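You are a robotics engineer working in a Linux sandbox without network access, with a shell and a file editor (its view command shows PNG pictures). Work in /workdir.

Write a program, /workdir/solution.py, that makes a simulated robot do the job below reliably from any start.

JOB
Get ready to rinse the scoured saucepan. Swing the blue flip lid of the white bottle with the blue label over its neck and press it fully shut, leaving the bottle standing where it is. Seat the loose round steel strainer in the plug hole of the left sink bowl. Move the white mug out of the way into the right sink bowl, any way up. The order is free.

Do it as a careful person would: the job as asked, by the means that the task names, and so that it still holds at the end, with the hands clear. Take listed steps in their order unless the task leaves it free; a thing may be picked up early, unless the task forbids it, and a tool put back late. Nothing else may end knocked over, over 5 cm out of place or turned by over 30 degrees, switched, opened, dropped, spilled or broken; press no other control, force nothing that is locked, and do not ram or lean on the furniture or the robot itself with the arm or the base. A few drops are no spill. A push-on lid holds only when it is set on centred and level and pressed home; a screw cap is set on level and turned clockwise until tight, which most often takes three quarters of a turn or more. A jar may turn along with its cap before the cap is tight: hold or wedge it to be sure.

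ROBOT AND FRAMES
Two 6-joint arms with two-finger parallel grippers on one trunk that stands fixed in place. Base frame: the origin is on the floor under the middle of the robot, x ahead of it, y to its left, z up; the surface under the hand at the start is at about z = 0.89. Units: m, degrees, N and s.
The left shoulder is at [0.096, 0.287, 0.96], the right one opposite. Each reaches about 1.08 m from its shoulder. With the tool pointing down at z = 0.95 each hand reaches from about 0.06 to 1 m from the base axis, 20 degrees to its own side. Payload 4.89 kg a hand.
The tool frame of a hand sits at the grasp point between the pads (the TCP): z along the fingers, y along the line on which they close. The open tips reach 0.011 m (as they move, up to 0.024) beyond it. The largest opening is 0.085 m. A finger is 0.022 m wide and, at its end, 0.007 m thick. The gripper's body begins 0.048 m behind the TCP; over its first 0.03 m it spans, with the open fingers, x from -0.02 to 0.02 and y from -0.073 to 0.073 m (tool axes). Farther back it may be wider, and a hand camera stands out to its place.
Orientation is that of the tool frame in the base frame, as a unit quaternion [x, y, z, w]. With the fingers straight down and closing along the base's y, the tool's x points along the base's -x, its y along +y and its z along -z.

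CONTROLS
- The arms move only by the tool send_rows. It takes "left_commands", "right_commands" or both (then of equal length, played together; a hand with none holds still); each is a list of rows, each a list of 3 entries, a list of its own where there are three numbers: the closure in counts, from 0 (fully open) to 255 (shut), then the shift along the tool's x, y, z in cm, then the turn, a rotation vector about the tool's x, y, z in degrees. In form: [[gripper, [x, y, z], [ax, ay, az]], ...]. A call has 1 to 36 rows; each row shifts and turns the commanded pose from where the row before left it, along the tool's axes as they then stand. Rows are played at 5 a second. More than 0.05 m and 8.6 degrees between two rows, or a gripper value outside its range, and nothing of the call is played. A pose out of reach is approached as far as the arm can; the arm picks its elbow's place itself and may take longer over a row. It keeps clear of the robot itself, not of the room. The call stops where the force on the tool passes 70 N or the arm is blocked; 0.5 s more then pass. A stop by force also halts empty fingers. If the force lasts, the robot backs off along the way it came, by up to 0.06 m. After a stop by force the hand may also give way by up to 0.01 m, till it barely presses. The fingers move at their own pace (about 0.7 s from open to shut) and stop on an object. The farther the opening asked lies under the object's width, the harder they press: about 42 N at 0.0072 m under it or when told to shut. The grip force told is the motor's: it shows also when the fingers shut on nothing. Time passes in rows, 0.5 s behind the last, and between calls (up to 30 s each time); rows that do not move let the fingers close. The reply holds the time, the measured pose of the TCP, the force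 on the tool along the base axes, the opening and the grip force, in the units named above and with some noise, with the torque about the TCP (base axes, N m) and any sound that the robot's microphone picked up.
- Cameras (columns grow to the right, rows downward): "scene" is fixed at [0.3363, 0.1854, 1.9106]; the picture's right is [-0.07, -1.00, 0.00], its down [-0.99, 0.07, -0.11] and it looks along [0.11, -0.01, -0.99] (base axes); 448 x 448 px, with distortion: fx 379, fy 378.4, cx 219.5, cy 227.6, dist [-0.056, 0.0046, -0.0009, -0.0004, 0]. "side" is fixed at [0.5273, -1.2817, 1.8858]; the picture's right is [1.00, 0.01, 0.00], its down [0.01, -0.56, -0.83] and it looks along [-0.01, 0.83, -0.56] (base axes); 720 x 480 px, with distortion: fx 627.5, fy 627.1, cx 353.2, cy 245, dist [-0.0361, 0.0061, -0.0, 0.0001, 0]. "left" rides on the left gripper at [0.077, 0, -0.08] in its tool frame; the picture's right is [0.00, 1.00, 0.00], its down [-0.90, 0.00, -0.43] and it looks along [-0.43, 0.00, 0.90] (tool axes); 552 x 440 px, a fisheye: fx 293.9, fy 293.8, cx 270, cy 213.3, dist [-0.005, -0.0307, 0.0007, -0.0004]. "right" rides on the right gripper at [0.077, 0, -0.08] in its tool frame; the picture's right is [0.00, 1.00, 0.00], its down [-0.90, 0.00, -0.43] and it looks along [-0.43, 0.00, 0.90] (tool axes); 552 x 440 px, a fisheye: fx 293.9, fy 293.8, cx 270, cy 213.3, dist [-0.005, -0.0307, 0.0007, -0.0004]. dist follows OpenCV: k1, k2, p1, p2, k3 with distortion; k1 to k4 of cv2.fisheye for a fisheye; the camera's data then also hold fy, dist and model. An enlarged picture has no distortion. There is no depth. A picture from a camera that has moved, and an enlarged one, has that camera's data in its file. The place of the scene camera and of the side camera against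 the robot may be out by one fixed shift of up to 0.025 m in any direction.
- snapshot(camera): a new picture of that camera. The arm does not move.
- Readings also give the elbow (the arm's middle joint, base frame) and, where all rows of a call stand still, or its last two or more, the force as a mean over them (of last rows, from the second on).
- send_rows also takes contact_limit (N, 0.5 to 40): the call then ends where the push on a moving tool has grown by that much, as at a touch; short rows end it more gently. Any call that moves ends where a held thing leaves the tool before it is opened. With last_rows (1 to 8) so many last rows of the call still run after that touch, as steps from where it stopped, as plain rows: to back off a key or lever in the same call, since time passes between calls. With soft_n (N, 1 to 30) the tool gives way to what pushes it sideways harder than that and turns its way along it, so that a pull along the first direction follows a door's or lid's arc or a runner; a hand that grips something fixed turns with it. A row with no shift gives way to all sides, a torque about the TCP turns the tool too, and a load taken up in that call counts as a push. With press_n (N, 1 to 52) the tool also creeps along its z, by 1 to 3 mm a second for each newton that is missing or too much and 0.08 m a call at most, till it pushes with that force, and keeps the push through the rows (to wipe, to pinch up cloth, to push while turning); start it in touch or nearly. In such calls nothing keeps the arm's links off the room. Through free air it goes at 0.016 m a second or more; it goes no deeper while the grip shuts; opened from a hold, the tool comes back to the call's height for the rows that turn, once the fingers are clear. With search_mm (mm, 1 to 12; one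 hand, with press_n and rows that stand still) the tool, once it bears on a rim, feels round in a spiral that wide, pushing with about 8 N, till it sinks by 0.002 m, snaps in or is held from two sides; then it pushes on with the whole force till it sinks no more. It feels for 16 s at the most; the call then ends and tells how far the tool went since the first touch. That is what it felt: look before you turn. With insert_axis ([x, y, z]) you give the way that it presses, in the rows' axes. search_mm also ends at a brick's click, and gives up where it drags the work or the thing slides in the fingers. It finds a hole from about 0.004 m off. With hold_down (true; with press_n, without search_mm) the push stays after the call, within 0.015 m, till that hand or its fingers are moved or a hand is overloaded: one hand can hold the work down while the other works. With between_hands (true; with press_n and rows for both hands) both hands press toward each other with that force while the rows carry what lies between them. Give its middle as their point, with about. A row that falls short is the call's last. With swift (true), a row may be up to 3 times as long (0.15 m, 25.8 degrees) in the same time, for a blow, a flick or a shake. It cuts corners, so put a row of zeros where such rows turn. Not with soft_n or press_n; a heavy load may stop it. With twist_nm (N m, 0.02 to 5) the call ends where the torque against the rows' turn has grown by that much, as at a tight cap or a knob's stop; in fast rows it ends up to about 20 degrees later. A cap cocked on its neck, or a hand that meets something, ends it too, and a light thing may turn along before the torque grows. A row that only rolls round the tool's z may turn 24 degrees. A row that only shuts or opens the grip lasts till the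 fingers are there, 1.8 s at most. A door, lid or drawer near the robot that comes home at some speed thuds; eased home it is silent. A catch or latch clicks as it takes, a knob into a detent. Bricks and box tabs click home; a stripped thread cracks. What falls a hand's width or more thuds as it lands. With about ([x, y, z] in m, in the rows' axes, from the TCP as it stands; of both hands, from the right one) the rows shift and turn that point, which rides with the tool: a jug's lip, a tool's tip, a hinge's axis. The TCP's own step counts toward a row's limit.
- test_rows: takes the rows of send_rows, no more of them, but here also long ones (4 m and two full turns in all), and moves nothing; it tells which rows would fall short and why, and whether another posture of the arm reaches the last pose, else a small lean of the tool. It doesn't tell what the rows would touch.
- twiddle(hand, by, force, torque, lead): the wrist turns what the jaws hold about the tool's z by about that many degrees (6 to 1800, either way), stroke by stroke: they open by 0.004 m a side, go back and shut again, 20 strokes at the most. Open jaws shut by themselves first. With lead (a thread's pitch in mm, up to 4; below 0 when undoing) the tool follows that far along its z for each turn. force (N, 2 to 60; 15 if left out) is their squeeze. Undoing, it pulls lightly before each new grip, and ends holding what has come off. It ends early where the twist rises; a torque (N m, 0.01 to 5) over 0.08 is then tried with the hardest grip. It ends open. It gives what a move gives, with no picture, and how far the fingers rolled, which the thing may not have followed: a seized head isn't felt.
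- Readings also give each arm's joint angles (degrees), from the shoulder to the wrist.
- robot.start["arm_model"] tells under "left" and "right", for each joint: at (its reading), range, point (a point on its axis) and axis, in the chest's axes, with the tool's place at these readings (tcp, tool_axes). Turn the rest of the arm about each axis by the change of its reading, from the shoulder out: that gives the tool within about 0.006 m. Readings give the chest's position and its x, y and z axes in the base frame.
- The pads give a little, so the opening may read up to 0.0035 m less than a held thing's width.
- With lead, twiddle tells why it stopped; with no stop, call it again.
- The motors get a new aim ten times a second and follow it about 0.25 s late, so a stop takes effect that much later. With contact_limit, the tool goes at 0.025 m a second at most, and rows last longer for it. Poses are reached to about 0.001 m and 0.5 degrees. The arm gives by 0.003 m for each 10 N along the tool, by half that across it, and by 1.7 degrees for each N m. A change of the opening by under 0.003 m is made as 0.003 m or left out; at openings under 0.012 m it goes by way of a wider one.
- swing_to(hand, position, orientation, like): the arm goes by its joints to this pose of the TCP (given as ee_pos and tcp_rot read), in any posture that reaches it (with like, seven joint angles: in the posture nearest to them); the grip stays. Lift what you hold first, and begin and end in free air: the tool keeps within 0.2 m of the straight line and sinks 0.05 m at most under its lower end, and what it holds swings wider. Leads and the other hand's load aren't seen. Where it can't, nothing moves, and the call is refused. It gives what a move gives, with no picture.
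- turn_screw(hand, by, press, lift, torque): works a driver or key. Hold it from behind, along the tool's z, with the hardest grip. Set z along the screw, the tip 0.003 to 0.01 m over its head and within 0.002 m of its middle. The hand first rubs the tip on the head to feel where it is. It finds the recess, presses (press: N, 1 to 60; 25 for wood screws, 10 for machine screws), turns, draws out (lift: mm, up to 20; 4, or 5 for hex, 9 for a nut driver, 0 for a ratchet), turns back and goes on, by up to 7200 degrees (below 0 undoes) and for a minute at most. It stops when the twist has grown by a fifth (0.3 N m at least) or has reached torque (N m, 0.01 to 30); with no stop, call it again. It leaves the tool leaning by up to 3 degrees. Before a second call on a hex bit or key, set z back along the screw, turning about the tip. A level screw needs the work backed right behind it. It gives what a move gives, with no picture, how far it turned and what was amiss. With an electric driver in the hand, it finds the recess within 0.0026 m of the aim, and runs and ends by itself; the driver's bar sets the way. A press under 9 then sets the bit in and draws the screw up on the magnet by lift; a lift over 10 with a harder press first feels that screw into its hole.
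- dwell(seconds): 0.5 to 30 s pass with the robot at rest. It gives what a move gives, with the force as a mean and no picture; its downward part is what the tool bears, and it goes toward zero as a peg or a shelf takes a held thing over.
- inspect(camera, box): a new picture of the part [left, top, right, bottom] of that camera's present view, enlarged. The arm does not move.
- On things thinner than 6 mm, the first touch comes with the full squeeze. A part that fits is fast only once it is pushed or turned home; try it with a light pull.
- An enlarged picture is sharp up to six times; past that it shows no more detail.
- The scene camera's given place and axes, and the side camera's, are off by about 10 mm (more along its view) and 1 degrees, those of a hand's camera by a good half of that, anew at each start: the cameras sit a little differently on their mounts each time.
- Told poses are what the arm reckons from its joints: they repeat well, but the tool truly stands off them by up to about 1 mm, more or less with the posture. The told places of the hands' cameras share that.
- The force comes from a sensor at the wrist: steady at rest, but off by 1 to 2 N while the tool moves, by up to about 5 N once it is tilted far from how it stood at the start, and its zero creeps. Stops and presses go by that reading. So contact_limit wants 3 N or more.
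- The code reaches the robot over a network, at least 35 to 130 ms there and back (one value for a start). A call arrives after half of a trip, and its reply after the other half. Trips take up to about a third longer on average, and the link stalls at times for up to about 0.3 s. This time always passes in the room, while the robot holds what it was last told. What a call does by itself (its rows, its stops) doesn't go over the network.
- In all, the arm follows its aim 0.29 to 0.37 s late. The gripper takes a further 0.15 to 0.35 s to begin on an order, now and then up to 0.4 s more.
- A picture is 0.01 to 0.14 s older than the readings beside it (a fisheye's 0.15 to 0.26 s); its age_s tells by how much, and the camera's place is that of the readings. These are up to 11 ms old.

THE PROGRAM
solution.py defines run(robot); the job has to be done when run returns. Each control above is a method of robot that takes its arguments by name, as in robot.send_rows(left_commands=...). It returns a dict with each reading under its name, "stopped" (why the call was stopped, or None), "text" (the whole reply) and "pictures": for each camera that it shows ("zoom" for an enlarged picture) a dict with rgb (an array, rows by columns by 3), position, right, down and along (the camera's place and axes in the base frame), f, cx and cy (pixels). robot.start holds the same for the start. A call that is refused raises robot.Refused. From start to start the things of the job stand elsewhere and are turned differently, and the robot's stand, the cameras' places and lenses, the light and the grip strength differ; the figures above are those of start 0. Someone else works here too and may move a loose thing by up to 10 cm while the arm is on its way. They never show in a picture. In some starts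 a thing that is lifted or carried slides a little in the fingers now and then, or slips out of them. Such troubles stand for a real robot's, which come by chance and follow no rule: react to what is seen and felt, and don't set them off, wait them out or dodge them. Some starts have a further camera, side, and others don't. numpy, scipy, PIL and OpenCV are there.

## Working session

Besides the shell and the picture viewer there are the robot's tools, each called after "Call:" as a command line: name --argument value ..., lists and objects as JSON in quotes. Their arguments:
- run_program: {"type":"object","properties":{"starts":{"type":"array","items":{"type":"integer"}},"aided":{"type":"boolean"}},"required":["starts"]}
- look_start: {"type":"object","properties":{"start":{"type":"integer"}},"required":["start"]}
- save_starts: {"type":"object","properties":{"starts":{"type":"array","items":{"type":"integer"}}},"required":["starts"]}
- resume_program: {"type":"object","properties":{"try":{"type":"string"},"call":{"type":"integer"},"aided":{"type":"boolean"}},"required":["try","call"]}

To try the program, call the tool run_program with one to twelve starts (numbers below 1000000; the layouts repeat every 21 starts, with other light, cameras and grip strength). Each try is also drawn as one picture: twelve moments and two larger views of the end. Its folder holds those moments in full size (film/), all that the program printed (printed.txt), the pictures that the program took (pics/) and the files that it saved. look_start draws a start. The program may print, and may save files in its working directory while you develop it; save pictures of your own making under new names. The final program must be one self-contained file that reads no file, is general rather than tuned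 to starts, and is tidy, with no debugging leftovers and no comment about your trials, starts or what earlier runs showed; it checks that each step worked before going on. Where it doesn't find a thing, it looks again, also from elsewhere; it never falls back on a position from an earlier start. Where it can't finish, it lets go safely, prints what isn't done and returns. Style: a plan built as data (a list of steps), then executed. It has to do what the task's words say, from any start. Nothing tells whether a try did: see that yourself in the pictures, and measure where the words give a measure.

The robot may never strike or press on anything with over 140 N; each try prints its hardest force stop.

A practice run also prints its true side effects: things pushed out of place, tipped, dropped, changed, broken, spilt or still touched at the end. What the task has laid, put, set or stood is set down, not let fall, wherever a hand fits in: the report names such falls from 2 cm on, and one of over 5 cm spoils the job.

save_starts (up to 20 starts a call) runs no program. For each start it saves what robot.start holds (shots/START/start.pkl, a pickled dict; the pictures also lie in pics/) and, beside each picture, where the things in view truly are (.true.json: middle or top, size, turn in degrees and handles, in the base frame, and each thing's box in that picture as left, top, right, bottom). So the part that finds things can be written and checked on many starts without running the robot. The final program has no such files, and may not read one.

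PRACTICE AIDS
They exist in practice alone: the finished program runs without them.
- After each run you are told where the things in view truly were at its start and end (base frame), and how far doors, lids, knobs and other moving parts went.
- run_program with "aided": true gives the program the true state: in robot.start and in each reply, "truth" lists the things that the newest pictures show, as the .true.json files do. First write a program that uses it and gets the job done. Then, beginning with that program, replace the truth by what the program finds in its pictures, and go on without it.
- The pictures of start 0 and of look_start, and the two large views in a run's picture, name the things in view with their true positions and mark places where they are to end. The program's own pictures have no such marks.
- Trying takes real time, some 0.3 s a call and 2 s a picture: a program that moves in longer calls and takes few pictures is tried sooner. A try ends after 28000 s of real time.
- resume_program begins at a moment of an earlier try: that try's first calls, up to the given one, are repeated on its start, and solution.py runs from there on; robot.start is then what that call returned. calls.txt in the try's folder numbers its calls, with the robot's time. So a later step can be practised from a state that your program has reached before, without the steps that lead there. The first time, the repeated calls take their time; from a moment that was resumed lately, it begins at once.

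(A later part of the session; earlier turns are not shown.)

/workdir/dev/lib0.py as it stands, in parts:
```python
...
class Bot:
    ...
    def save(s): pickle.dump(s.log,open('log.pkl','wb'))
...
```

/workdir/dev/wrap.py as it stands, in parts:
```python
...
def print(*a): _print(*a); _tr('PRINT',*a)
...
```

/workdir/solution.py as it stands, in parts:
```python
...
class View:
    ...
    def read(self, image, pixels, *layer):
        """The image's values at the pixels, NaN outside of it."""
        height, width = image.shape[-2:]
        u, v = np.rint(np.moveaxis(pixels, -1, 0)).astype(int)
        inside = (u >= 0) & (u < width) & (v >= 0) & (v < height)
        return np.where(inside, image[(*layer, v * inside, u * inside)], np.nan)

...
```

View /workdir/dev/o2.png

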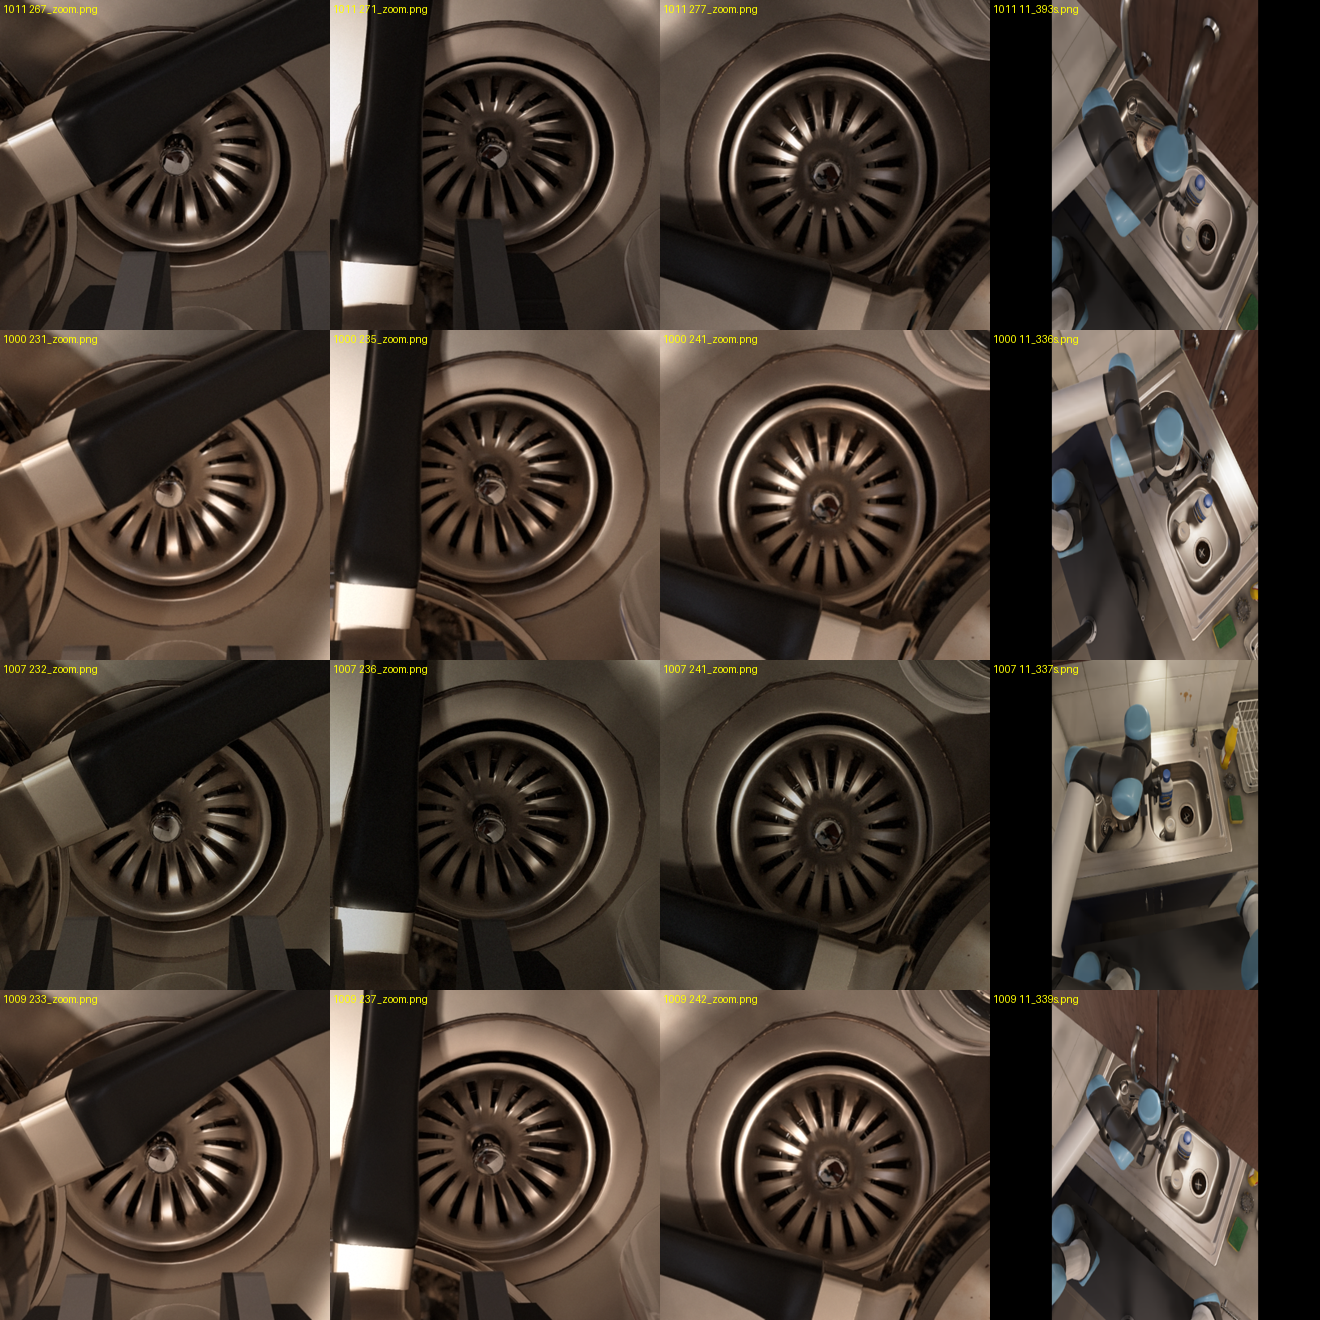

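View /workdir/runs/030_start1011/film.png

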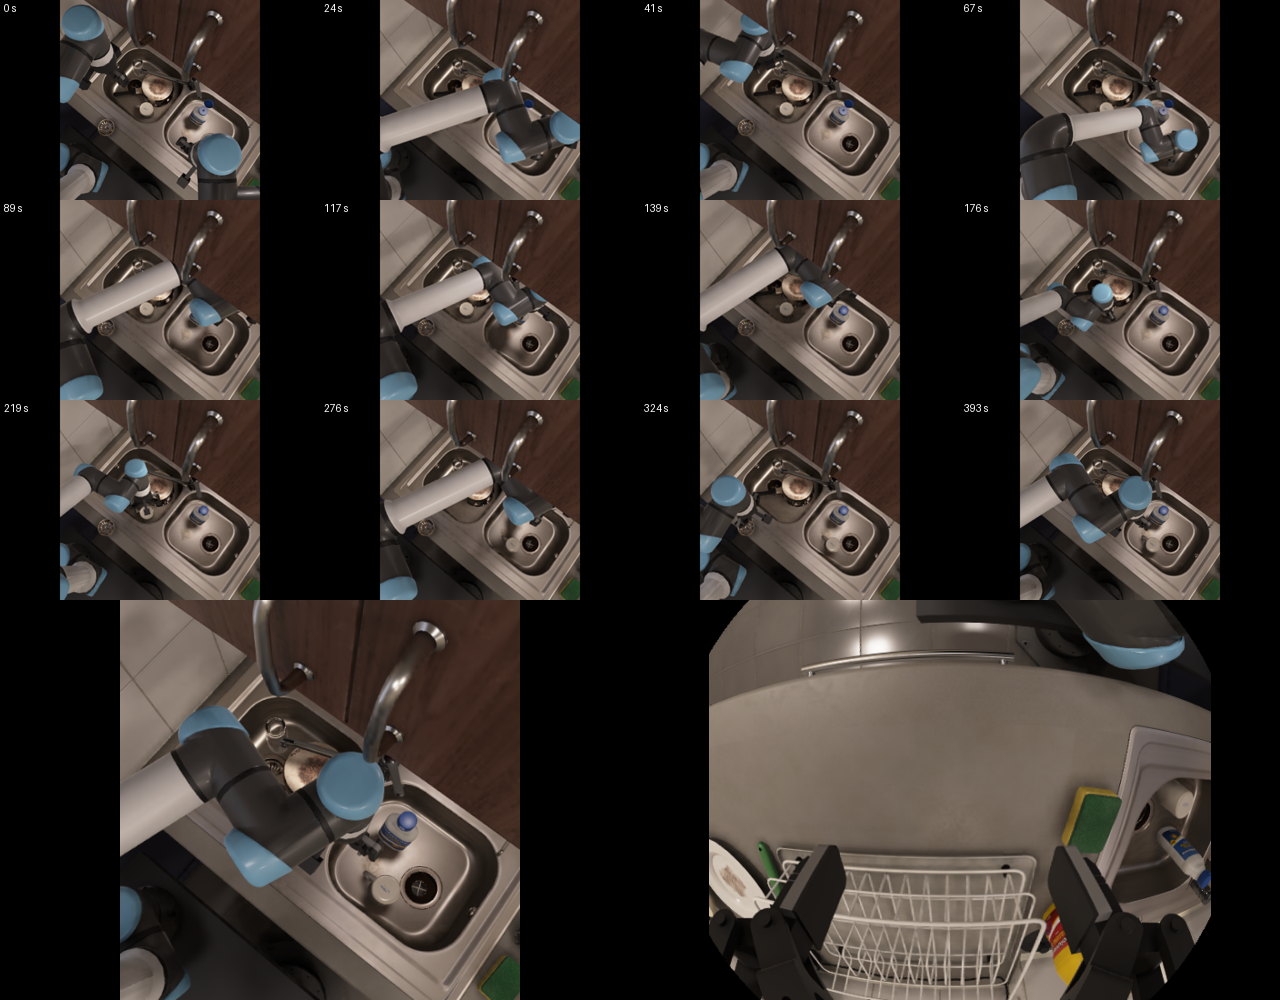

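Call:
run_program --starts '[2031,2032,2033,2034,2035,2036,2037,2038,2039,2040,2041,2042]'

```text
start 2031: the program ran to its end; ended at 325 s after 207 calls; force stops 0; side effects: none; picture: runs/031_start2031/film.png
truly, at the start (base frame, m): cream cleaner flip lid middle [0.673, 0.02, 0.995], turned to 120.0 degrees (shut 0.0, open 150.0); sink strainer middle [0.325, 0.318, 0.91], turned -90.0 degrees; left plug hole top [0.584, 0.385, 0.749], turned -90.0 degrees; mug middle [0.51, 0.258, 0.813], turned 102.0 degrees; right sink bowl top [0.594, -0.051, 0.773], turned -90.0 degrees; tap spout middle [0.691, 0.194, 0.954], turned to 0.0 degrees (shut 0.0, open 113.0); sponge middle [0.5, -0.345, 0.916]; saucepan middle [0.588, 0.322, 0.818], turned 134.0 degrees; tap lever middle [0.721, 0.12, 0.988], turned to -0.0 degrees (shut 0.0, open 24.0); drinking glass middle [0.665, 0.419, 0.829], turned -90.0 degrees; steel scourer middle [0.613, -0.344, 0.915]; tap heat control middle [0.733, 0.131, 0.963], turned to 45.0 degrees (shut 45.0, open -45.0); dish rack middle [0.728, -0.64, 0.966], turned -90.0 degrees; washing-up liquid middle [0.715, -0.345, 1.012], turned -15.0 degrees
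truly, at the end (base frame, m): cream cleaner flip lid middle [0.64, 0.02, 0.983], turned to -0.0 degrees (shut 0.0, open 150.0); sink strainer middle [0.583, 0.385, 0.759], turned -89.0 degrees; left plug hole top [0.584, 0.385, 0.749], turned -90.0 degrees; mug middle [0.512, 0.026, 0.814], turned 103.0 degrees; right sink bowl top [0.594, -0.051, 0.773], turned -90.0 degrees; tap spout middle [0.691, 0.194, 0.954], turned to 0.0 degrees (shut 0.0, open 113.0); tap lever middle [0.721, 0.12, 0.988], turned to -0.0 degrees (shut 0.0, open 24.0); sponge middle [0.5, -0.345, 0.916]; tap heat control middle [0.733, 0.131, 0.963], turned to 45.0 degrees (shut 45.0, open -45.0); cream cleaner middle [0.64, 0.02, 0.876], turned -90.0 degrees; saucepan middle [0.588, 0.322, 0.818], turned 134.0 degrees; dishwasher program dial middle [0.305, -0.61, 0.777], turned to 0.0 degrees (shut 0.0, open 240.0); steel scourer middle [0.613, -0.344, 0.915]; washing-up liquid middle [0.715, -0.345, 1.012], turned -15.0 degrees
truly, parts that move: cream cleaner flip lid turns from 0 (shut) to 150 (open) degrees: 120 at the start, -0 to 120 on the way, -0 at the end; tap spout turns from 0 (shut) to 113 (open) degrees: 0 at the start, 0 to 0 on the way, 0 at the end; tap lever turns from 0 (shut) to 24 (open) degrees: -0 at the start, -0 to -0 on the way, -0 at the end; tap heat control turns from 45 (shut) to -45 (open) degrees: 45 at the start, 45 to 45 on the way, 45 at the end; soap pump slides from 0 (shut) to 13 (open) mm: -0 at the start, -0 to -0 on the way, -0 at the end; left sink cupboard door turns from 0 (shut) to 80 (open) degrees: 0 at the start, 0 to 0 on the way, 0 at the end; right sink cupboard door turns from 0 (shut) to 108 (open) degrees: 0 at the start, 0 to 0 on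 the way, 0 at the end; lamp switch turns from -8 (shut) to 8 (open) degrees: 8 at the start, 8 to 8 on the way, 8 at the end
All done.

start 2032: the program ran to its end; ended at 330 s after 206 calls; force stops 0; side effects: none; picture: runs/031_start2032/film.png
truly, at the start (base frame, m): cream cleaner flip lid middle [0.673, 0.02, 0.995], turned to 120.0 degrees (shut 0.0, open 150.0); sink strainer middle [0.325, 0.318, 0.91], turned -90.0 degrees; left plug hole top [0.584, 0.385, 0.749], turned -90.0 degrees; mug middle [0.51, 0.258, 0.813], turned 102.0 degrees; right sink bowl top [0.594, -0.051, 0.773], turned -90.0 degrees; tap spout middle [0.691, 0.194, 0.954], turned to 0.0 degrees (shut 0.0, open 113.0); tap lever middle [0.721, 0.12, 0.988], turned to -0.0 degrees (shut 0.0, open 24.0); tap heat control middle [0.733, 0.131, 0.963], turned to 45.0 degrees (shut 45.0, open -45.0); saucepan middle [0.588, 0.322, 0.818], turned 134.0 degrees; sponge middle [0.5, -0.345, 0.916]
truly, at the end (base frame, m): 
truly, parts that move: cream cleaner flip lid turns from 0 (shut) to 150 (open) degrees: 120 at the start, 0 to 120 on the way, 0 at the end; tap spout turns from 0 (shut) to 113 (open) degrees: 0 at the start, 0 to 0 on the way, 0 at the end; tap lever turns from 0 (shut) to 24 (open) degrees: -0 at the start, -0 to -0 on the way, -0 at the end; tap heat control turns from 45 (shut) to -45 (open) degrees: 45 at the start, 45 to 45 on the way, 45 at the end; soap pump slides from 0 (shut) to 13 (open) mm: -0 at the start, -0 to -0 on the way, -0 at the end; left sink cupboard door turns from 0 (shut) to 80 (open) degrees: 0 at the start, 0 to 0 on the way, 0 at the end; right sink cupboard door turns from 0 (shut) to 108 (open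) degrees: 0 at the start, 0 to 0 on the way, 0 at the end
All done.

start 2033: the program ran to its end; ended at 342 s after 207 calls; force stops 0; side effects: none; picture: runs/031_start2033/film.png
truly, at the start (base frame, m): cream cleaner flip lid middle [0.673, 0.02, 0.995], turned to 120.0 degrees (shut 0.0, open 150.0); sink strainer middle [0.325, 0.318, 0.91], turned -90.0 degrees; left plug hole top [0.584, 0.385, 0.749], turned -90.0 degrees; mug middle [0.51, 0.258, 0.813], turned 102.0 degrees; right sink bowl top [0.594, -0.051, 0.773], turned -90.0 degrees; tap spout middle [0.691, 0.194, 0.954], turned to 0.0 degrees (shut 0.0, open 113.0); tap lever middle [0.721, 0.12, 0.988], turned to -0.0 degrees (shut 0.0, open 24.0); tap heat control middle [0.733, 0.131, 0.963], turned to 45.0 degrees (shut 45.0, open -45.0); saucepan middle [0.588, 0.322, 0.818], turned 134.0 degrees; drinking glass middle [0.665, 0.419, 0.829], turned -90.0 degrees
truly, at the end (base frame, m): 
truly, parts that move: cream cleaner flip lid turns from 0 (shut) to 150 (open) degrees: 120 at the start, 0 to 120 on the way, -0 at the end; tap spout turns from 0 (shut) to 113 (open) degrees: 0 at the start, 0 to 0 on the way, 0 at the end; tap lever turns from 0 (shut) to 24 (open) degrees: -0 at the start, -0 to -0 on the way, -0 at the end; tap heat control turns from 45 (shut) to -45 (open) degrees: 45 at the start, 45 to 45 on the way, 45 at the end; soap pump slides from 0 (shut) to 13 (open) mm: -0 at the start, -0 to -0 on the way, -0 at the end; left sink cupboard door turns from 0 (shut) to 80 (open) degrees: 0 at the start, 0 to 0 on the way, 0 at the end; right sink cupboard door turns from 0 (shut) to 108 (open) degrees: 0 at the start, 0 to 0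 on the way, 0 at the end
All done.

start 2034: the program ran to its end; ended at 338 s after 212 calls; force stops 0; side effects: none; picture: runs/031_start2034/film.png
truly, at the start (base frame, m): cream cleaner flip lid middle [0.623, 0.07, 0.995], turned to 120.0 degrees (shut 0.0, open 150.0); sink strainer middle [0.275, 0.368, 0.91], turned -90.0 degrees; left plug hole top [0.534, 0.435, 0.749], turned -90.0 degrees; mug middle [0.46, 0.308, 0.813], turned 102.0 degrees; right sink bowl top [0.544, -0.001, 0.773], turned -90.0 degrees; tap spout middle [0.641, 0.244, 0.954], turned to 0.0 degrees (shut 0.0, open 113.0); tap lever middle [0.671, 0.17, 0.988], turned to -0.0 degrees (shut 0.0, open 24.0); cream cleaner middle [0.59, 0.07, 0.876], turned -90.0 degrees; tap heat control middle [0.683, 0.181, 0.963], turned to 45.0 degrees (shut 45.0, open -45.0); saucepan middle [0.538, 0.372, 0.818], turned 134.0 degrees; sponge middle [0.45, -0.295, 0.916]; drinking glass middle [0.615, 0.469, 0.829], turned -90.0 degrees
truly, at the end (base frame, m): 
truly, parts that move: cream cleaner flip lid turns from 0 (shut) to 150 (open) degrees: 120 at the start, -0 to 120 on the way, -0 at the end; tap spout turns from 0 (shut) to 113 (open) degrees: 0 at the start, 0 to 0 on the way, 0 at the end; tap lever turns from 0 (shut) to 24 (open) degrees: -0 at the start, -0 to -0 on the way, -0 at the end; tap heat control turns from 45 (shut) to -45 (open) degrees: 45 at the start, 45 to 45 on the way, 45 at the end; soap pump slides from 0 (shut) to 13 (open) mm: -0 at the start, -0 to -0 on the way, -0 at the end; left sink cupboard door turns from 0 (shut) to 80 (open) degrees: 0 at the start, 0 to 0 on the way, 0 at the end
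All done.

start 2035: the program ran to its end; ended at 335 s after 207 calls; force stops 0; side effects: none; picture: runs/031_start2035/film.png
truly, at the start (base frame, m): cream cleaner flip lid middle [0.673, 0.02, 0.995], turned to 120.0 degrees (shut 0.0, open 150.0); sink strainer middle [0.325, 0.318, 0.91], turned -90.0 degrees; left plug hole top [0.584, 0.385, 0.749], turned -90.0 degrees; mug middle [0.51, 0.258, 0.813], turned 102.0 degrees; right sink bowl top [0.594, -0.051, 0.773], turned -90.0 degrees; tap spout middle [0.691, 0.194, 0.954], turned to 0.0 degrees (shut 0.0, open 113.0); saucepan middle [0.588, 0.322, 0.818], turned 134.0 degrees; drinking glass middle [0.665, 0.419, 0.829], turned -90.0 degrees; tap lever middle [0.721, 0.12, 0.988], turned to -0.0 degrees (shut 0.0, open 24.0); tap heat control middle [0.733, 0.131, 0.963], turned to 45.0 degrees (shut 45.0, open -45.0)
truly, at the end (base frame, m): cream cleaner flip lid middle [0.64, 0.02, 0.983], turned to -0.0 degrees (shut 0.0, open 150.0); sink strainer middle [0.583, 0.385, 0.759], turned -90.0 degrees; left plug hole top [0.584, 0.385, 0.749], turned -90.0 degrees; mug middle [0.513, 0.025, 0.814], turned 103.0 degrees; right sink bowl top [0.594, -0.051, 0.773], turned -90.0 degrees; tap spout middle [0.691, 0.194, 0.954], turned to 0.0 degrees (shut 0.0, open 113.0); tap lever middle [0.721, 0.12, 0.988], turned to -0.0 degrees (shut 0.0, open 24.0); sponge middle [0.5, -0.345, 0.916]; tap heat control middle [0.733, 0.131, 0.963], turned to 45.0 degrees (shut 45.0, open -45.0); cream cleaner middle [0.64, 0.02, 0.876], turned -90.0 degrees; saucepan middle [0.588, 0.322, 0.818], turned 134.0 degrees; dishwasher program dial middle [0.305, -0.61, 0.777],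 turned to 0.0 degrees (shut 0.0, open 240.0); steel scourer middle [0.613, -0.344, 0.915]; washing-up liquid middle [0.715, -0.345, 1.012], turned -15.0 degrees
truly, parts that move: cream cleaner flip lid turns from 0 (shut) to 150 (open) degrees: 120 at the start, 0 to 120 on the way, -0 at the end; tap spout turns from 0 (shut) to 113 (open) degrees: 0 at the start, 0 to 0 on the way, 0 at the end; tap lever turns from 0 (shut) to 24 (open) degrees: -0 at the start, -0 to -0 on the way, -0 at the end; tap heat control turns from 45 (shut) to -45 (open) degrees: 45 at the start, 45 to 45 on the way, 45 at the end; soap pump slides from 0 (shut) to 13 (open) mm: -0 at the start, -0 to -0 on the way, -0 at the end; lamp switch turns from -8 (shut) to 8 (open) degrees: 8 at the start, 8 to 8 on the way, 8 at the end; dishwasher program dial turns from 0 (shut) to 240 (open) degrees: 0 at the start, 0 to 0 on the way, 0 at the end
All done.

start 2036: the program ran to its end; ended at 347 s after 208 calls; force stops 0; side effects: none; picture: runs/031_start2036/film.png
truly, at the start (base frame, m): cream cleaner flip lid middle [0.673, 0.02, 0.995], turned to 120.0 degrees (shut 0.0, open 150.0); sink strainer middle [0.325, 0.318, 0.91], turned -90.0 degrees; left plug hole top [0.584, 0.385, 0.749], turned -90.0 degrees; mug middle [0.51, 0.258, 0.813], turned 102.0 degrees; right sink bowl top [0.594, -0.051, 0.773], turned -90.0 degrees; tap lever middle [0.721, 0.12, 0.988], turned to -0.0 degrees (shut 0.0, open 24.0); cream cleaner middle [0.64, 0.02, 0.876], turned -90.0 degrees; tap spout middle [0.691, 0.194, 0.954], turned to 0.0 degrees (shut 0.0, open 113.0); tap heat control middle [0.733, 0.131, 0.963], turned to 45.0 degrees (shut 45.0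, open -45.0); sponge middle [0.5, -0.345, 0.916]; soap pump middle [0.801, -0.175, 0.976], slid to -0.0 (shut 0.0, open 0.013); saucepan middle [0.588, 0.322, 0.818], turned 134.0 degrees; steel scourer middle [0.613, -0.344, 0.915]; washing-up liquid middle [0.715, -0.345, 1.012], turned -15.0 degrees; drinking glass middle [0.665, 0.419, 0.829], turned -90.0 degrees
truly, at the end (base frame, m): cream cleaner flip lid middle [0.64, 0.02, 0.983], turned to -0.0 degrees (shut 0.0, open 150.0); sink strainer middle [0.583, 0.385, 0.759], turned -89.0 degrees; left plug hole top [0.584, 0.385, 0.749], turned -90.0 degrees; mug middle [0.535, -0.006, 0.814], turned 73.0 degrees; right sink bowl top [0.594, -0.051, 0.773], turned -90.0 degrees; tap spout middle [0.691, 0.194, 0.954], turned to 0.0 degrees (shut 0.0, open 113.0); tap lever middle [0.721, 0.12, 0.988], turned to -0.0 degrees (shut 0.0, open 24.0); sponge middle [0.5, -0.345, 0.916]; tap heat control middle [0.733, 0.131, 0.963], turned to 45.0 degrees (shut 45.0, open -45.0); cream cleaner middle [0.64, 0.02, 0.876], turned -90.0 degrees; saucepan middle [0.588, 0.322, 0.818], turned 134.0 degrees; dishwasher program dial middle [0.305, -0.61, 0.777], turned to 0.0 degrees (shut 0.0, open 240.0); steel scourer middle [0.613, -0.344, 0.915]; washing-up liquid middle [0.715, -0.345, 1.012], turned -15.0 degrees
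truly, parts that move: cream cleaner flip lid turns from 0 (shut) to 150 (open) degrees: 120 at the start, -0 to 120 on the way, -0 at the end; tap lever turns from 0 (shut) to 24 (open) degrees: -0 at the start, -0 to -0 on the way, -0 at the end; tap spout turns from 0 (shut) to 113 (open) degrees: 0 at the start, 0 to 0 on the way, 0 at the end; tap heat control turns from 45 (shut) to -45 (open) degrees: 45 at the start, 45 to 45 on the way, 45 at the end; soap pump slides from 0 (shut) to 13 (open) mm: -0 at the start, -0 to -0 on the way, -0 at the end; left sink cupboard door turns from 0 (shut) to 80 (open) degrees: 0 at the start, 0 to 0 on the way, 0 at the end; right sink cupboard door turns from 0 (shut) to 108 (open) degrees: 0 at the start, 0 to 0 on the way, 0 at the end; dishwasher program dial turns from 0 (shut) to 240 (open) degrees: 0 at the start, 0 to 0 on the way, 0 at the end
All done.

start 2037: the program ran to its end; ended at 338 s after 206 calls; force stops 0; side effects: none; picture: runs/031_start2037/film.png
truly, at the start (base frame, m): cream cleaner flip lid middle [0.673, 0.02, 0.995], turned to 120.0 degrees (shut 0.0, open 150.0); sink strainer middle [0.329, 0.373, 0.91], turned -173.0 degrees; left plug hole top [0.584, 0.385, 0.749], turned -90.0 degrees; mug middle [0.51, 0.258, 0.813], turned 102.0 degrees; right sink bowl top [0.594, -0.051, 0.773], turned -90.0 degrees; tap lever middle [0.721, 0.12, 0.988], turned to -0.0 degrees (shut 0.0, open 24.0); cream cleaner middle [0.64, 0.02, 0.876], turned -90.0 degrees; sponge middle [0.5, -0.345, 0.916]; tap heat control middle [0.733, 0.131, 0.963], turned to 45.0 degrees (shut 45.0, open -45.0); soap pump middle [0.801, -0.175, 0.976], slid to -0.0 (shut 0.0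, open 0.013); tap spout middle [0.691, 0.194, 0.954], turned to 0.0 degrees (shut 0.0, open 113.0); steel scourer middle [0.613, -0.344, 0.915]; washing-up liquid middle [0.715, -0.345, 1.012], turned -15.0 degrees; lamp switch middle [0.1, 0.595, 1.03], turned to 8.0 degrees (shut -8.0, open 8.0)
truly, at the end (base frame, m): cream cleaner flip lid middle [0.64, 0.02, 0.983], turned to -0.0 degrees (shut 0.0, open 150.0); sink strainer middle [0.582, 0.385, 0.759], turned -172.0 degrees; left plug hole top [0.584, 0.385, 0.749], turned -90.0 degrees; mug middle [0.513, 0.024, 0.814], turned 103.0 degrees; right sink bowl top [0.594, -0.051, 0.773], turned -90.0 degrees; tap spout middle [0.691, 0.194, 0.954], turned to 0.0 degrees (shut 0.0, open 113.0); tap lever middle [0.721, 0.12, 0.988], turned to -0.0 degrees (shut 0.0, open 24.0); sponge middle [0.5, -0.345, 0.916]; tap heat control middle [0.733, 0.131, 0.963], turned to 45.0 degrees (shut 45.0, open -45.0); cream cleaner middle [0.64, 0.02, 0.876], turned -90.0 degrees; saucepan middle [0.588, 0.322, 0.818], turned 134.0 degrees; dishwasher program dial middle [0.305, -0.61, 0.777], turned to 0.0 degrees (shut 0.0, open 240.0); steel scourer middle [0.613, -0.344, 0.915]; washing-up liquid middle [0.715, -0.345, 1.012], turned -15.0 degrees
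truly, parts that move: cream cleaner flip lid turns from 0 (shut) to 150 (open) degrees: 120 at the start, -0 to 120 on the way, -0 at the end; tap lever turns from 0 (shut) to 24 (open) degrees: -0 at the start, -0 to -0 on the way, -0 at the end; tap heat control turns from 45 (shut) to -45 (open) degrees: 45 at the start, 45 to 45 on the way, 45 at the end; soap pump slides from 0 (shut) to 13 (open) mm: -0 at the start, -0 to -0 on the way, -0 at the end; tap spout turns from 0 (shut) to 113 (open) degrees: 0 at the start, 0 to 0 on the way, 0 at the end; lamp switch turns from -8 (shut) to 8 (open) degrees: 8 at the start, 8 to 8 on the way, 8 at the end; dishwasher program dial turns from 0 (shut) to 240 (open) degrees: 0 at the start, 0 to 0 on the way, 0 at the end
All done.

start 2038: the program ran to its end; ended at 332 s after 207 calls; force stops 0; side effects: none; picture: runs/031_start2038/film.png
truly, at the start (base frame, m): cream cleaner flip lid middle [0.623, 0.02, 0.995], turned to 120.0 degrees (shut 0.0, open 150.0); sink strainer middle [0.275, 0.244, 0.91], turned -6.0 degrees; left plug hole top [0.534, 0.385, 0.749], turned -90.0 degrees; mug middle [0.46, 0.258, 0.813], turned 102.0 degrees; right sink bowl top [0.544, -0.051, 0.773], turned -90.0 degrees; tap spout middle [0.641, 0.194, 0.954], turned to 0.0 degrees (shut 0.0, open 113.0); tap lever middle [0.671, 0.12, 0.988], turned to -0.0 degrees (shut 0.0, open 24.0); cream cleaner middle [0.59, 0.02, 0.876], turned -90.0 degrees; tap heat control middle [0.683, 0.131, 0.963], turned to 45.0 degrees (shut 45.0, open -45.0)
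truly, at the end (base frame, m): 
truly, parts that move: cream cleaner flip lid turns from 0 (shut) to 150 (open) degrees: 120 at the start, 0 to 120 on the way, -0 at the end; tap spout turns from 0 (shut) to 113 (open) degrees: 0 at the start, 0 to 0 on the way, 0 at the end; tap lever turns from 0 (shut) to 24 (open) degrees: -0 at the start, -0 to -0 on the way, -0 at the end; tap heat control turns from 45 (shut) to -45 (open) degrees: 45 at the start, 45 to 45 on the way, 45 at the end; soap pump slides from 0 (shut) to 13 (open) mm: -0 at the start, -0 to -0 on the way, -0 at the end; left sink cupboard door turns from 0 (shut) to 80 (open) degrees: 0 at the start, 0 to 0 on the way, 0 at the end; right sink cupboard door turns from 0 (shut) to 108 (open) degrees: 0 at the start, 0 to 0 on the way, 0 at the end
All done.

start 2039: the program ran to its end; ended at 333 s after 211 calls; force stops 0; side effects: none; picture: runs/031_start2039/film.png
truly, at the start (base frame, m): cream cleaner flip lid middle [0.623, 0.02, 0.995], turned to 120.0 degrees (shut 0.0, open 150.0); sink strainer middle [0.275, 0.318, 0.91], turned -90.0 degrees; left plug hole top [0.534, 0.385, 0.749], turned -90.0 degrees; mug middle [0.46, 0.258, 0.813], turned 102.0 degrees; right sink bowl top [0.544, -0.051, 0.773], turned -90.0 degrees; tap spout middle [0.641, 0.194, 0.954], turned to 0.0 degrees (shut 0.0, open 113.0); saucepan middle [0.538, 0.322, 0.818], turned 134.0 degrees; tap lever middle [0.671, 0.12, 0.988], turned to -0.0 degrees (shut 0.0, open 24.0); drinking glass middle [0.615, 0.419, 0.829], turned -90.0 degrees; cream cleaner middle [0.59, 0.02, 0.876], turned -90.0 degrees; sponge middle [0.45, -0.345, 0.916]; tap heat control middle [0.683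, 0.131, 0.963], turned to 45.0 degrees (shut 45.0, open -45.0)
truly, at the end (base frame, m): cream cleaner flip lid middle [0.59, 0.02, 0.983], turned to -0.0 degrees (shut 0.0, open 150.0); sink strainer middle [0.533, 0.383, 0.759], turned -39.0 degrees; left plug hole top [0.534, 0.385, 0.749], turned -90.0 degrees; mug middle [0.462, 0.021, 0.814], turned 119.0 degrees; right sink bowl top [0.544, -0.051, 0.773], turned -90.0 degrees; tap lever middle [0.671, 0.12, 0.988], turned to -0.0 degrees (shut 0.0, open 24.0); tap spout middle [0.641, 0.194, 0.954], turned to 0.0 degrees (shut 0.0, open 113.0); tap heat control middle [0.683, 0.131, 0.963], turned to 45.0 degrees (shut 45.0, open -45.0); sponge middle [0.45, -0.345, 0.916]; cream cleaner middle [0.59, 0.02, 0.876], turned -90.0 degrees; steel scourer middle [0.563, -0.344, 0.915]; saucepan middle [0.538, 0.322, 0.818], turned 134.0 degrees; washing-up liquid middle [0.665, -0.345, 1.012], turned -15.0 degrees; dish rack middle [0.678, -0.64, 0.966], turned -90.0 degrees; drinking glass middle [0.615, 0.419, 0.829], turned -90.0 degrees
truly, parts that move: cream cleaner flip lid turns from 0 (shut) to 150 (open) degrees: 120 at the start, -0 to 120 on the way, -0 at the end; tap spout turns from 0 (shut) to 113 (open) degrees: 0 at the start, 0 to 0 on the way, 0 at the end; tap lever turns from 0 (shut) to 24 (open) degrees: -0 at the start, -0 to -0 on the way, -0 at the end; tap heat control turns from 45 (shut) to -45 (open) degrees: 45 at the start, 45 to 45 on the way, 45 at the end; soap pump slides from 0 (shut) to 13 (open) mm: -0 at the start, -0 to -0 on the way, -0 at the end; left sink cupboard door turns from 0 (shut) to 80 (open) degrees: 0 at the start, 0 to 0 on the way, 0 at the end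; lamp switch turns from -8 (shut) to 8 (open) degrees: 8 at the start, 8 to 8 on the way, 8 at the end
All done.

start 2040: the program ran to its end; ended at 343 s after 212 calls; force stops 0; side effects: none; picture: runs/031_start2040/film.png
truly, at the start (base frame, m): cream cleaner flip lid middle [0.623, 0.07, 0.995], turned to 120.0 degrees (shut 0.0, open 150.0); sink strainer middle [0.275, 0.368, 0.91], turned -90.0 degrees; left plug hole top [0.534, 0.435, 0.749], turned -90.0 degrees; mug middle [0.46, 0.308, 0.813], turned 102.0 degrees; right sink bowl top [0.544, -0.001, 0.773], turned -90.0 degrees; tap spout middle [0.641, 0.244, 0.954], turned to 0.0 degrees (shut 0.0, open 113.0); drinking glass middle [0.615, 0.469, 0.829], turned -90.0 degrees; saucepan middle [0.538, 0.372, 0.818], turned 134.0 degrees; tap lever middle [0.671, 0.17, 0.988], turned to -0.0 degrees (shut 0.0, open 24.0); sponge middle [0.45, -0.295, 0.916]; soap pump middle [0.751, -0.125, 0.976], slid to -0.0 (shut 0.0, open 0.013); cream cleaner middle [0.59, 0.07, 0.876], turned -90.0 degrees; tap heat control middle [0.683, 0.181, 0.963], turned to 45.0 degrees (shut 45.0, open -45.0); washing-up liquid middle [0.665, -0.295, 1.012], turned -15.0 degrees; steel scourer middle [0.563, -0.294, 0.915]
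truly, at the end (base frame, m): cream cleaner flip lid middle [0.59, 0.07, 0.983], turned to -0.0 degrees (shut 0.0, open 150.0); sink strainer middle [0.533, 0.435, 0.759], turned -45.0 degrees; left plug hole top [0.534, 0.435, 0.749], turned -90.0 degrees; mug middle [0.462, 0.075, 0.814], turned 103.0 degrees; right sink bowl top [0.544, -0.001, 0.773], turned -90.0 degrees; tap lever middle [0.671, 0.17, 0.988], turned to -0.0 degrees (shut 0.0, open 24.0); tap spout middle [0.641, 0.244, 0.954], turned to 0.0 degrees (shut 0.0, open 113.0); tap heat control middle [0.683, 0.181, 0.963], turned to 45.0 degrees (shut 45.0, open -45.0); cream cleaner middle [0.59, 0.07, 0.876], turned -90.0 degrees; sponge middle [0.45, -0.295, 0.916]; steel scourer middle [0.563, -0.294, 0.915]; saucepan middle [0.538, 0.372, 0.818], turned 134.0 degrees; dish rack middle [0.678, -0.59, 0.966], turned -90.0 degrees; washing-up liquid middle [0.665, -0.295, 1.012], turned -15.0 degrees; drip tray middle [0.678, -0.59, 0.906], turned -90.0 degrees; soap pump middle [0.751, -0.125, 0.976], slid to -0.0 (shut 0.0, open 0.013)
truly, parts that move: cream cleaner flip lid turns from 0 (shut) to 150 (open) degrees: 120 at the start, -0 to 120 on the way, -0 at the end; tap spout turns from 0 (shut) to 113 (open) degrees: 0 at the start, 0 to 0 on the way, 0 at the end; tap lever turns from 0 (shut) to 24 (open) degrees: -0 at the start, -0 to -0 on the way, -0 at the end; soap pump slides from 0 (shut) to 13 (open) mm: -0 at the start, -0 to -0 on the way, -0 at the end; tap heat control turns from 45 (shut) to -45 (open) degrees: 45 at the start, 45 to 45 on the way, 45 at the end; left sink cupboard door turns from 0 (shut) to 80 (open) degrees: 0 at the start, 0 to 0 on the way, 0 at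 the end
All done.

start 2041: the program ran to its end; ended at 335 s after 213 calls; force stops 0; side effects: none; picture: runs/031_start2041/film.png
truly, at the start (base frame, m): cream cleaner flip lid middle [0.623, 0.02, 0.995], turned to 120.0 degrees (shut 0.0, open 150.0); sink strainer middle [0.275, 0.318, 0.91], turned -90.0 degrees; left plug hole top [0.534, 0.385, 0.749], turned -90.0 degrees; mug middle [0.46, 0.258, 0.813], turned 102.0 degrees; right sink bowl top [0.544, -0.051, 0.773], turned -90.0 degrees; tap spout middle [0.641, 0.194, 0.954], turned to 0.0 degrees (shut 0.0, open 113.0); tap lever middle [0.671, 0.12, 0.988], turned to -0.0 degrees (shut 0.0, open 24.0); saucepan middle [0.538, 0.322, 0.818], turned 134.0 degrees; tap heat control middle [0.683, 0.131, 0.963], turned to 45.0 degrees (shut 45.0, open -45.0); drinking glass middle [0.615, 0.419, 0.829], turned -90.0 degrees; cream cleaner middle [0.59, 0.02, 0.876], turned -90.0 degrees
truly, at the end (base frame, m): 
truly, parts that move: cream cleaner flip lid turns from 0 (shut) to 150 (open) degrees: 120 at the start, -0 to 120 on the way, -0 at the end; tap spout turns from 0 (shut) to 113 (open) degrees: 0 at the start, 0 to 0 on the way, 0 at the end; tap lever turns from 0 (shut) to 24 (open) degrees: -0 at the start, -0 to -0 on the way, -0 at the end; tap heat control turns from 45 (shut) to -45 (open) degrees: 45 at the start, 45 to 45 on the way, 45 at the end; soap pump slides from 0 (shut) to 13 (open) mm: -0 at the start, -0 to -0 on the way, -0 at the end; left sink cupboard door turns from 0 (shut) to 80 (open) degrees: 0 at the start, 0 to 0 on the way, 0 at the end
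All done.

start 2042: the program ran to its end; ended at 347 s after 207 calls; force stops 0; side effects: none; picture: runs/031_start2042/film.png
truly, at the start (base frame, m): cream cleaner flip lid middle [0.673, 0.02, 0.995], turned to 120.0 degrees (shut 0.0, open 150.0); sink strainer middle [0.325, 0.318, 0.91], turned -90.0 degrees; left plug hole top [0.584, 0.385, 0.749], turned -90.0 degrees; mug middle [0.51, 0.258, 0.813], turned 102.0 degrees; right sink bowl top [0.594, -0.051, 0.773], turned -90.0 degrees; tap spout middle [0.691, 0.194, 0.954], turned to 0.0 degrees (shut 0.0, open 113.0); sponge middle [0.5, -0.345, 0.916]; saucepan middle [0.588, 0.322, 0.818], turned 134.0 degrees; drinking glass middle [0.665, 0.419, 0.829], turned -90.0 degrees; tap lever middle [0.721, 0.12, 0.988], turned to -0.0 degrees (shut 0.0, open 24.0)
truly, at the end (base frame, m): cream cleaner flip lid middle [0.64, 0.02, 0.983], turned to -0.0 degrees (shut 0.0, open 150.0); sink strainer middle [0.583, 0.385, 0.759], turned -88.0 degrees; left plug hole top [0.584, 0.385, 0.749], turned -90.0 degrees; mug middle [0.536, 0.01, 0.814], turned 73.0 degrees; right sink bowl top [0.594, -0.051, 0.773], turned -90.0 degrees; tap spout middle [0.691, 0.194, 0.954], turned to 0.0 degrees (shut 0.0, open 113.0); tap lever middle [0.721, 0.12, 0.988], turned to -0.0 degrees (shut 0.0, open 24.0); sponge middle [0.5, -0.345, 0.916]; tap heat control middle [0.733, 0.131, 0.963], turned to 45.0 degrees (shut 45.0, open -45.0); cream cleaner middle [0.64, 0.02, 0.876], turned -90.0 degrees; saucepan middle [0.588, 0.322, 0.818], turned 134.0 degrees; dishwasher program dial middle [0.305, -0.61, 0.777], turned to 0.0 degrees (shut 0.0, open 240.0); steel scourer middle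 [0.613, -0.344, 0.915]; washing-up liquid middle [0.715, -0.345, 1.012], turned -15.0 degrees
truly, parts that move: cream cleaner flip lid turns from 0 (shut) to 150 (open) degrees: 120 at the start, -0 to 120 on the way, -0 at the end; tap spout turns from 0 (shut) to 113 (open) degrees: 0 at the start, 0 to 0 on the way, 0 at the end; tap lever turns from 0 (shut) to 24 (open) degrees: -0 at the start, -0 to -0 on the way, -0 at the end; tap heat control turns from 45 (shut) to -45 (open) degrees: 45 at the start, 45 to 45 on the way, 45 at the end; soap pump slides from 0 (shut) to 13 (open) mm: -0 at the start, -0 to -0 on the way, -0 at the end; left sink cupboard door turns from 0 (shut) to 80 (open) degrees: 0 at the start, 0 to 0 on the way, 0 at the end; right sink cupboard door turns from 0 (shut) to 108 (open) degrees: 0 at the start, 0 to 0 on the way, 0 at the end; dishwasher program dial turns from 0 (shut) to 240 (open) degrees: 0 at the start, 0 to 0 on the way, 0 at the end
All done.
```

```bash
cd /workdir; python3 - <<'E'
import glob
from PIL import Image, ImageDraw
runs=[f'031_start{n}' for n in (2032,2033,2034,2038,2041)]
W=330; out=Image.new('RGB',(W*5,W*3))
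for j,r in enumerate(runs):
    z=sorted(glob.glob(f'runs/{r}/pics/*zoom*.png')); f=sorted(glob.glob(f'runs/{r}/film/*.png'))
    for i,p in enumerate([z[-3],z[-1],f[11]]):
        im=Image.open(p).convert('RGB'); im=im.crop(im.getbbox()).resize((W,W)); ImageDraw.Draw(im).text((3,3),r[-4:]+' '+p.split('/')[-1],fill=(255,255,0)); out.paste(im,(j*W,i*W))
out.save('dev/o3.png')
E
md5sum solution.py runs/030_start1011/solution.py runs/031_start2042/solution.py; grep -n -E "^(import|from) |print\(" solution.py; grep -c -i -E "truth|pickle|open\(|TODO|debug" solution.py
python3 - <<'E'
import ast,re
s=open('/workdir/solution.py').read(); t=ast.parse(s)
names=[n.name for n in ast.walk(t) if isinstance(n,(ast.FunctionDef,ast.ClassDef))]+[x.id for n in t.body if isinstance(n,ast.Assign) for g in n.targets for x in ast.walk(g) if isinstance(x,ast.Name)]
print('unused:',[n for n in names if len(re.findall(r'\b'+n+r'\b',s))<2])
E
```

```text
db4167d7de73372b579d9c4f7da8b8ff  solution.py
db4167d7de73372b579d9c4f7da8b8ff  runs/030_start1011/solution.py
db4167d7de73372b579d9c4f7da8b8ff  runs/031_start2042/solution.py
9:from collections import namedtuple
10:from functools import cached_property
12:import cv2
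13:import numpy as np
14:from scipy.optimize import least_squares
15:from scipy.spatial.transform import Rotation
1270:            print(f"{step.name}: {trouble}")
1276:                print(f"backing out: {trouble}")
1287:    print("Not done: " + "; ".join(step.name for step in undone) if undone else "All done.")
0
unused: []
```

View /workdir/dev/o3.png

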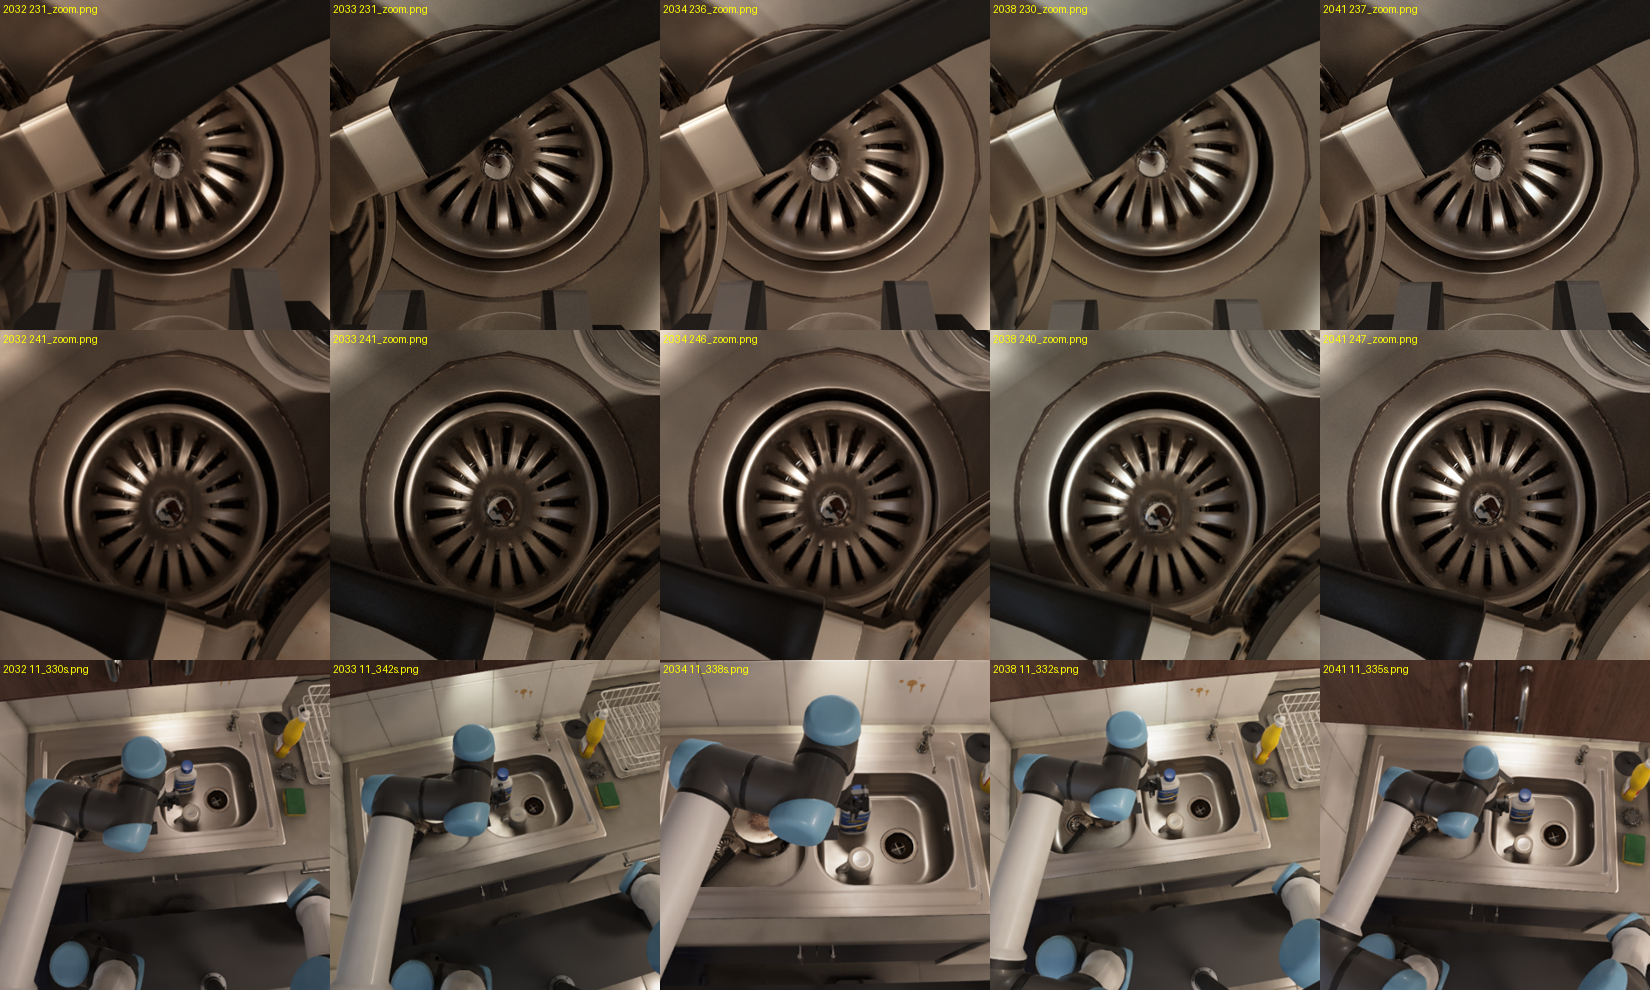

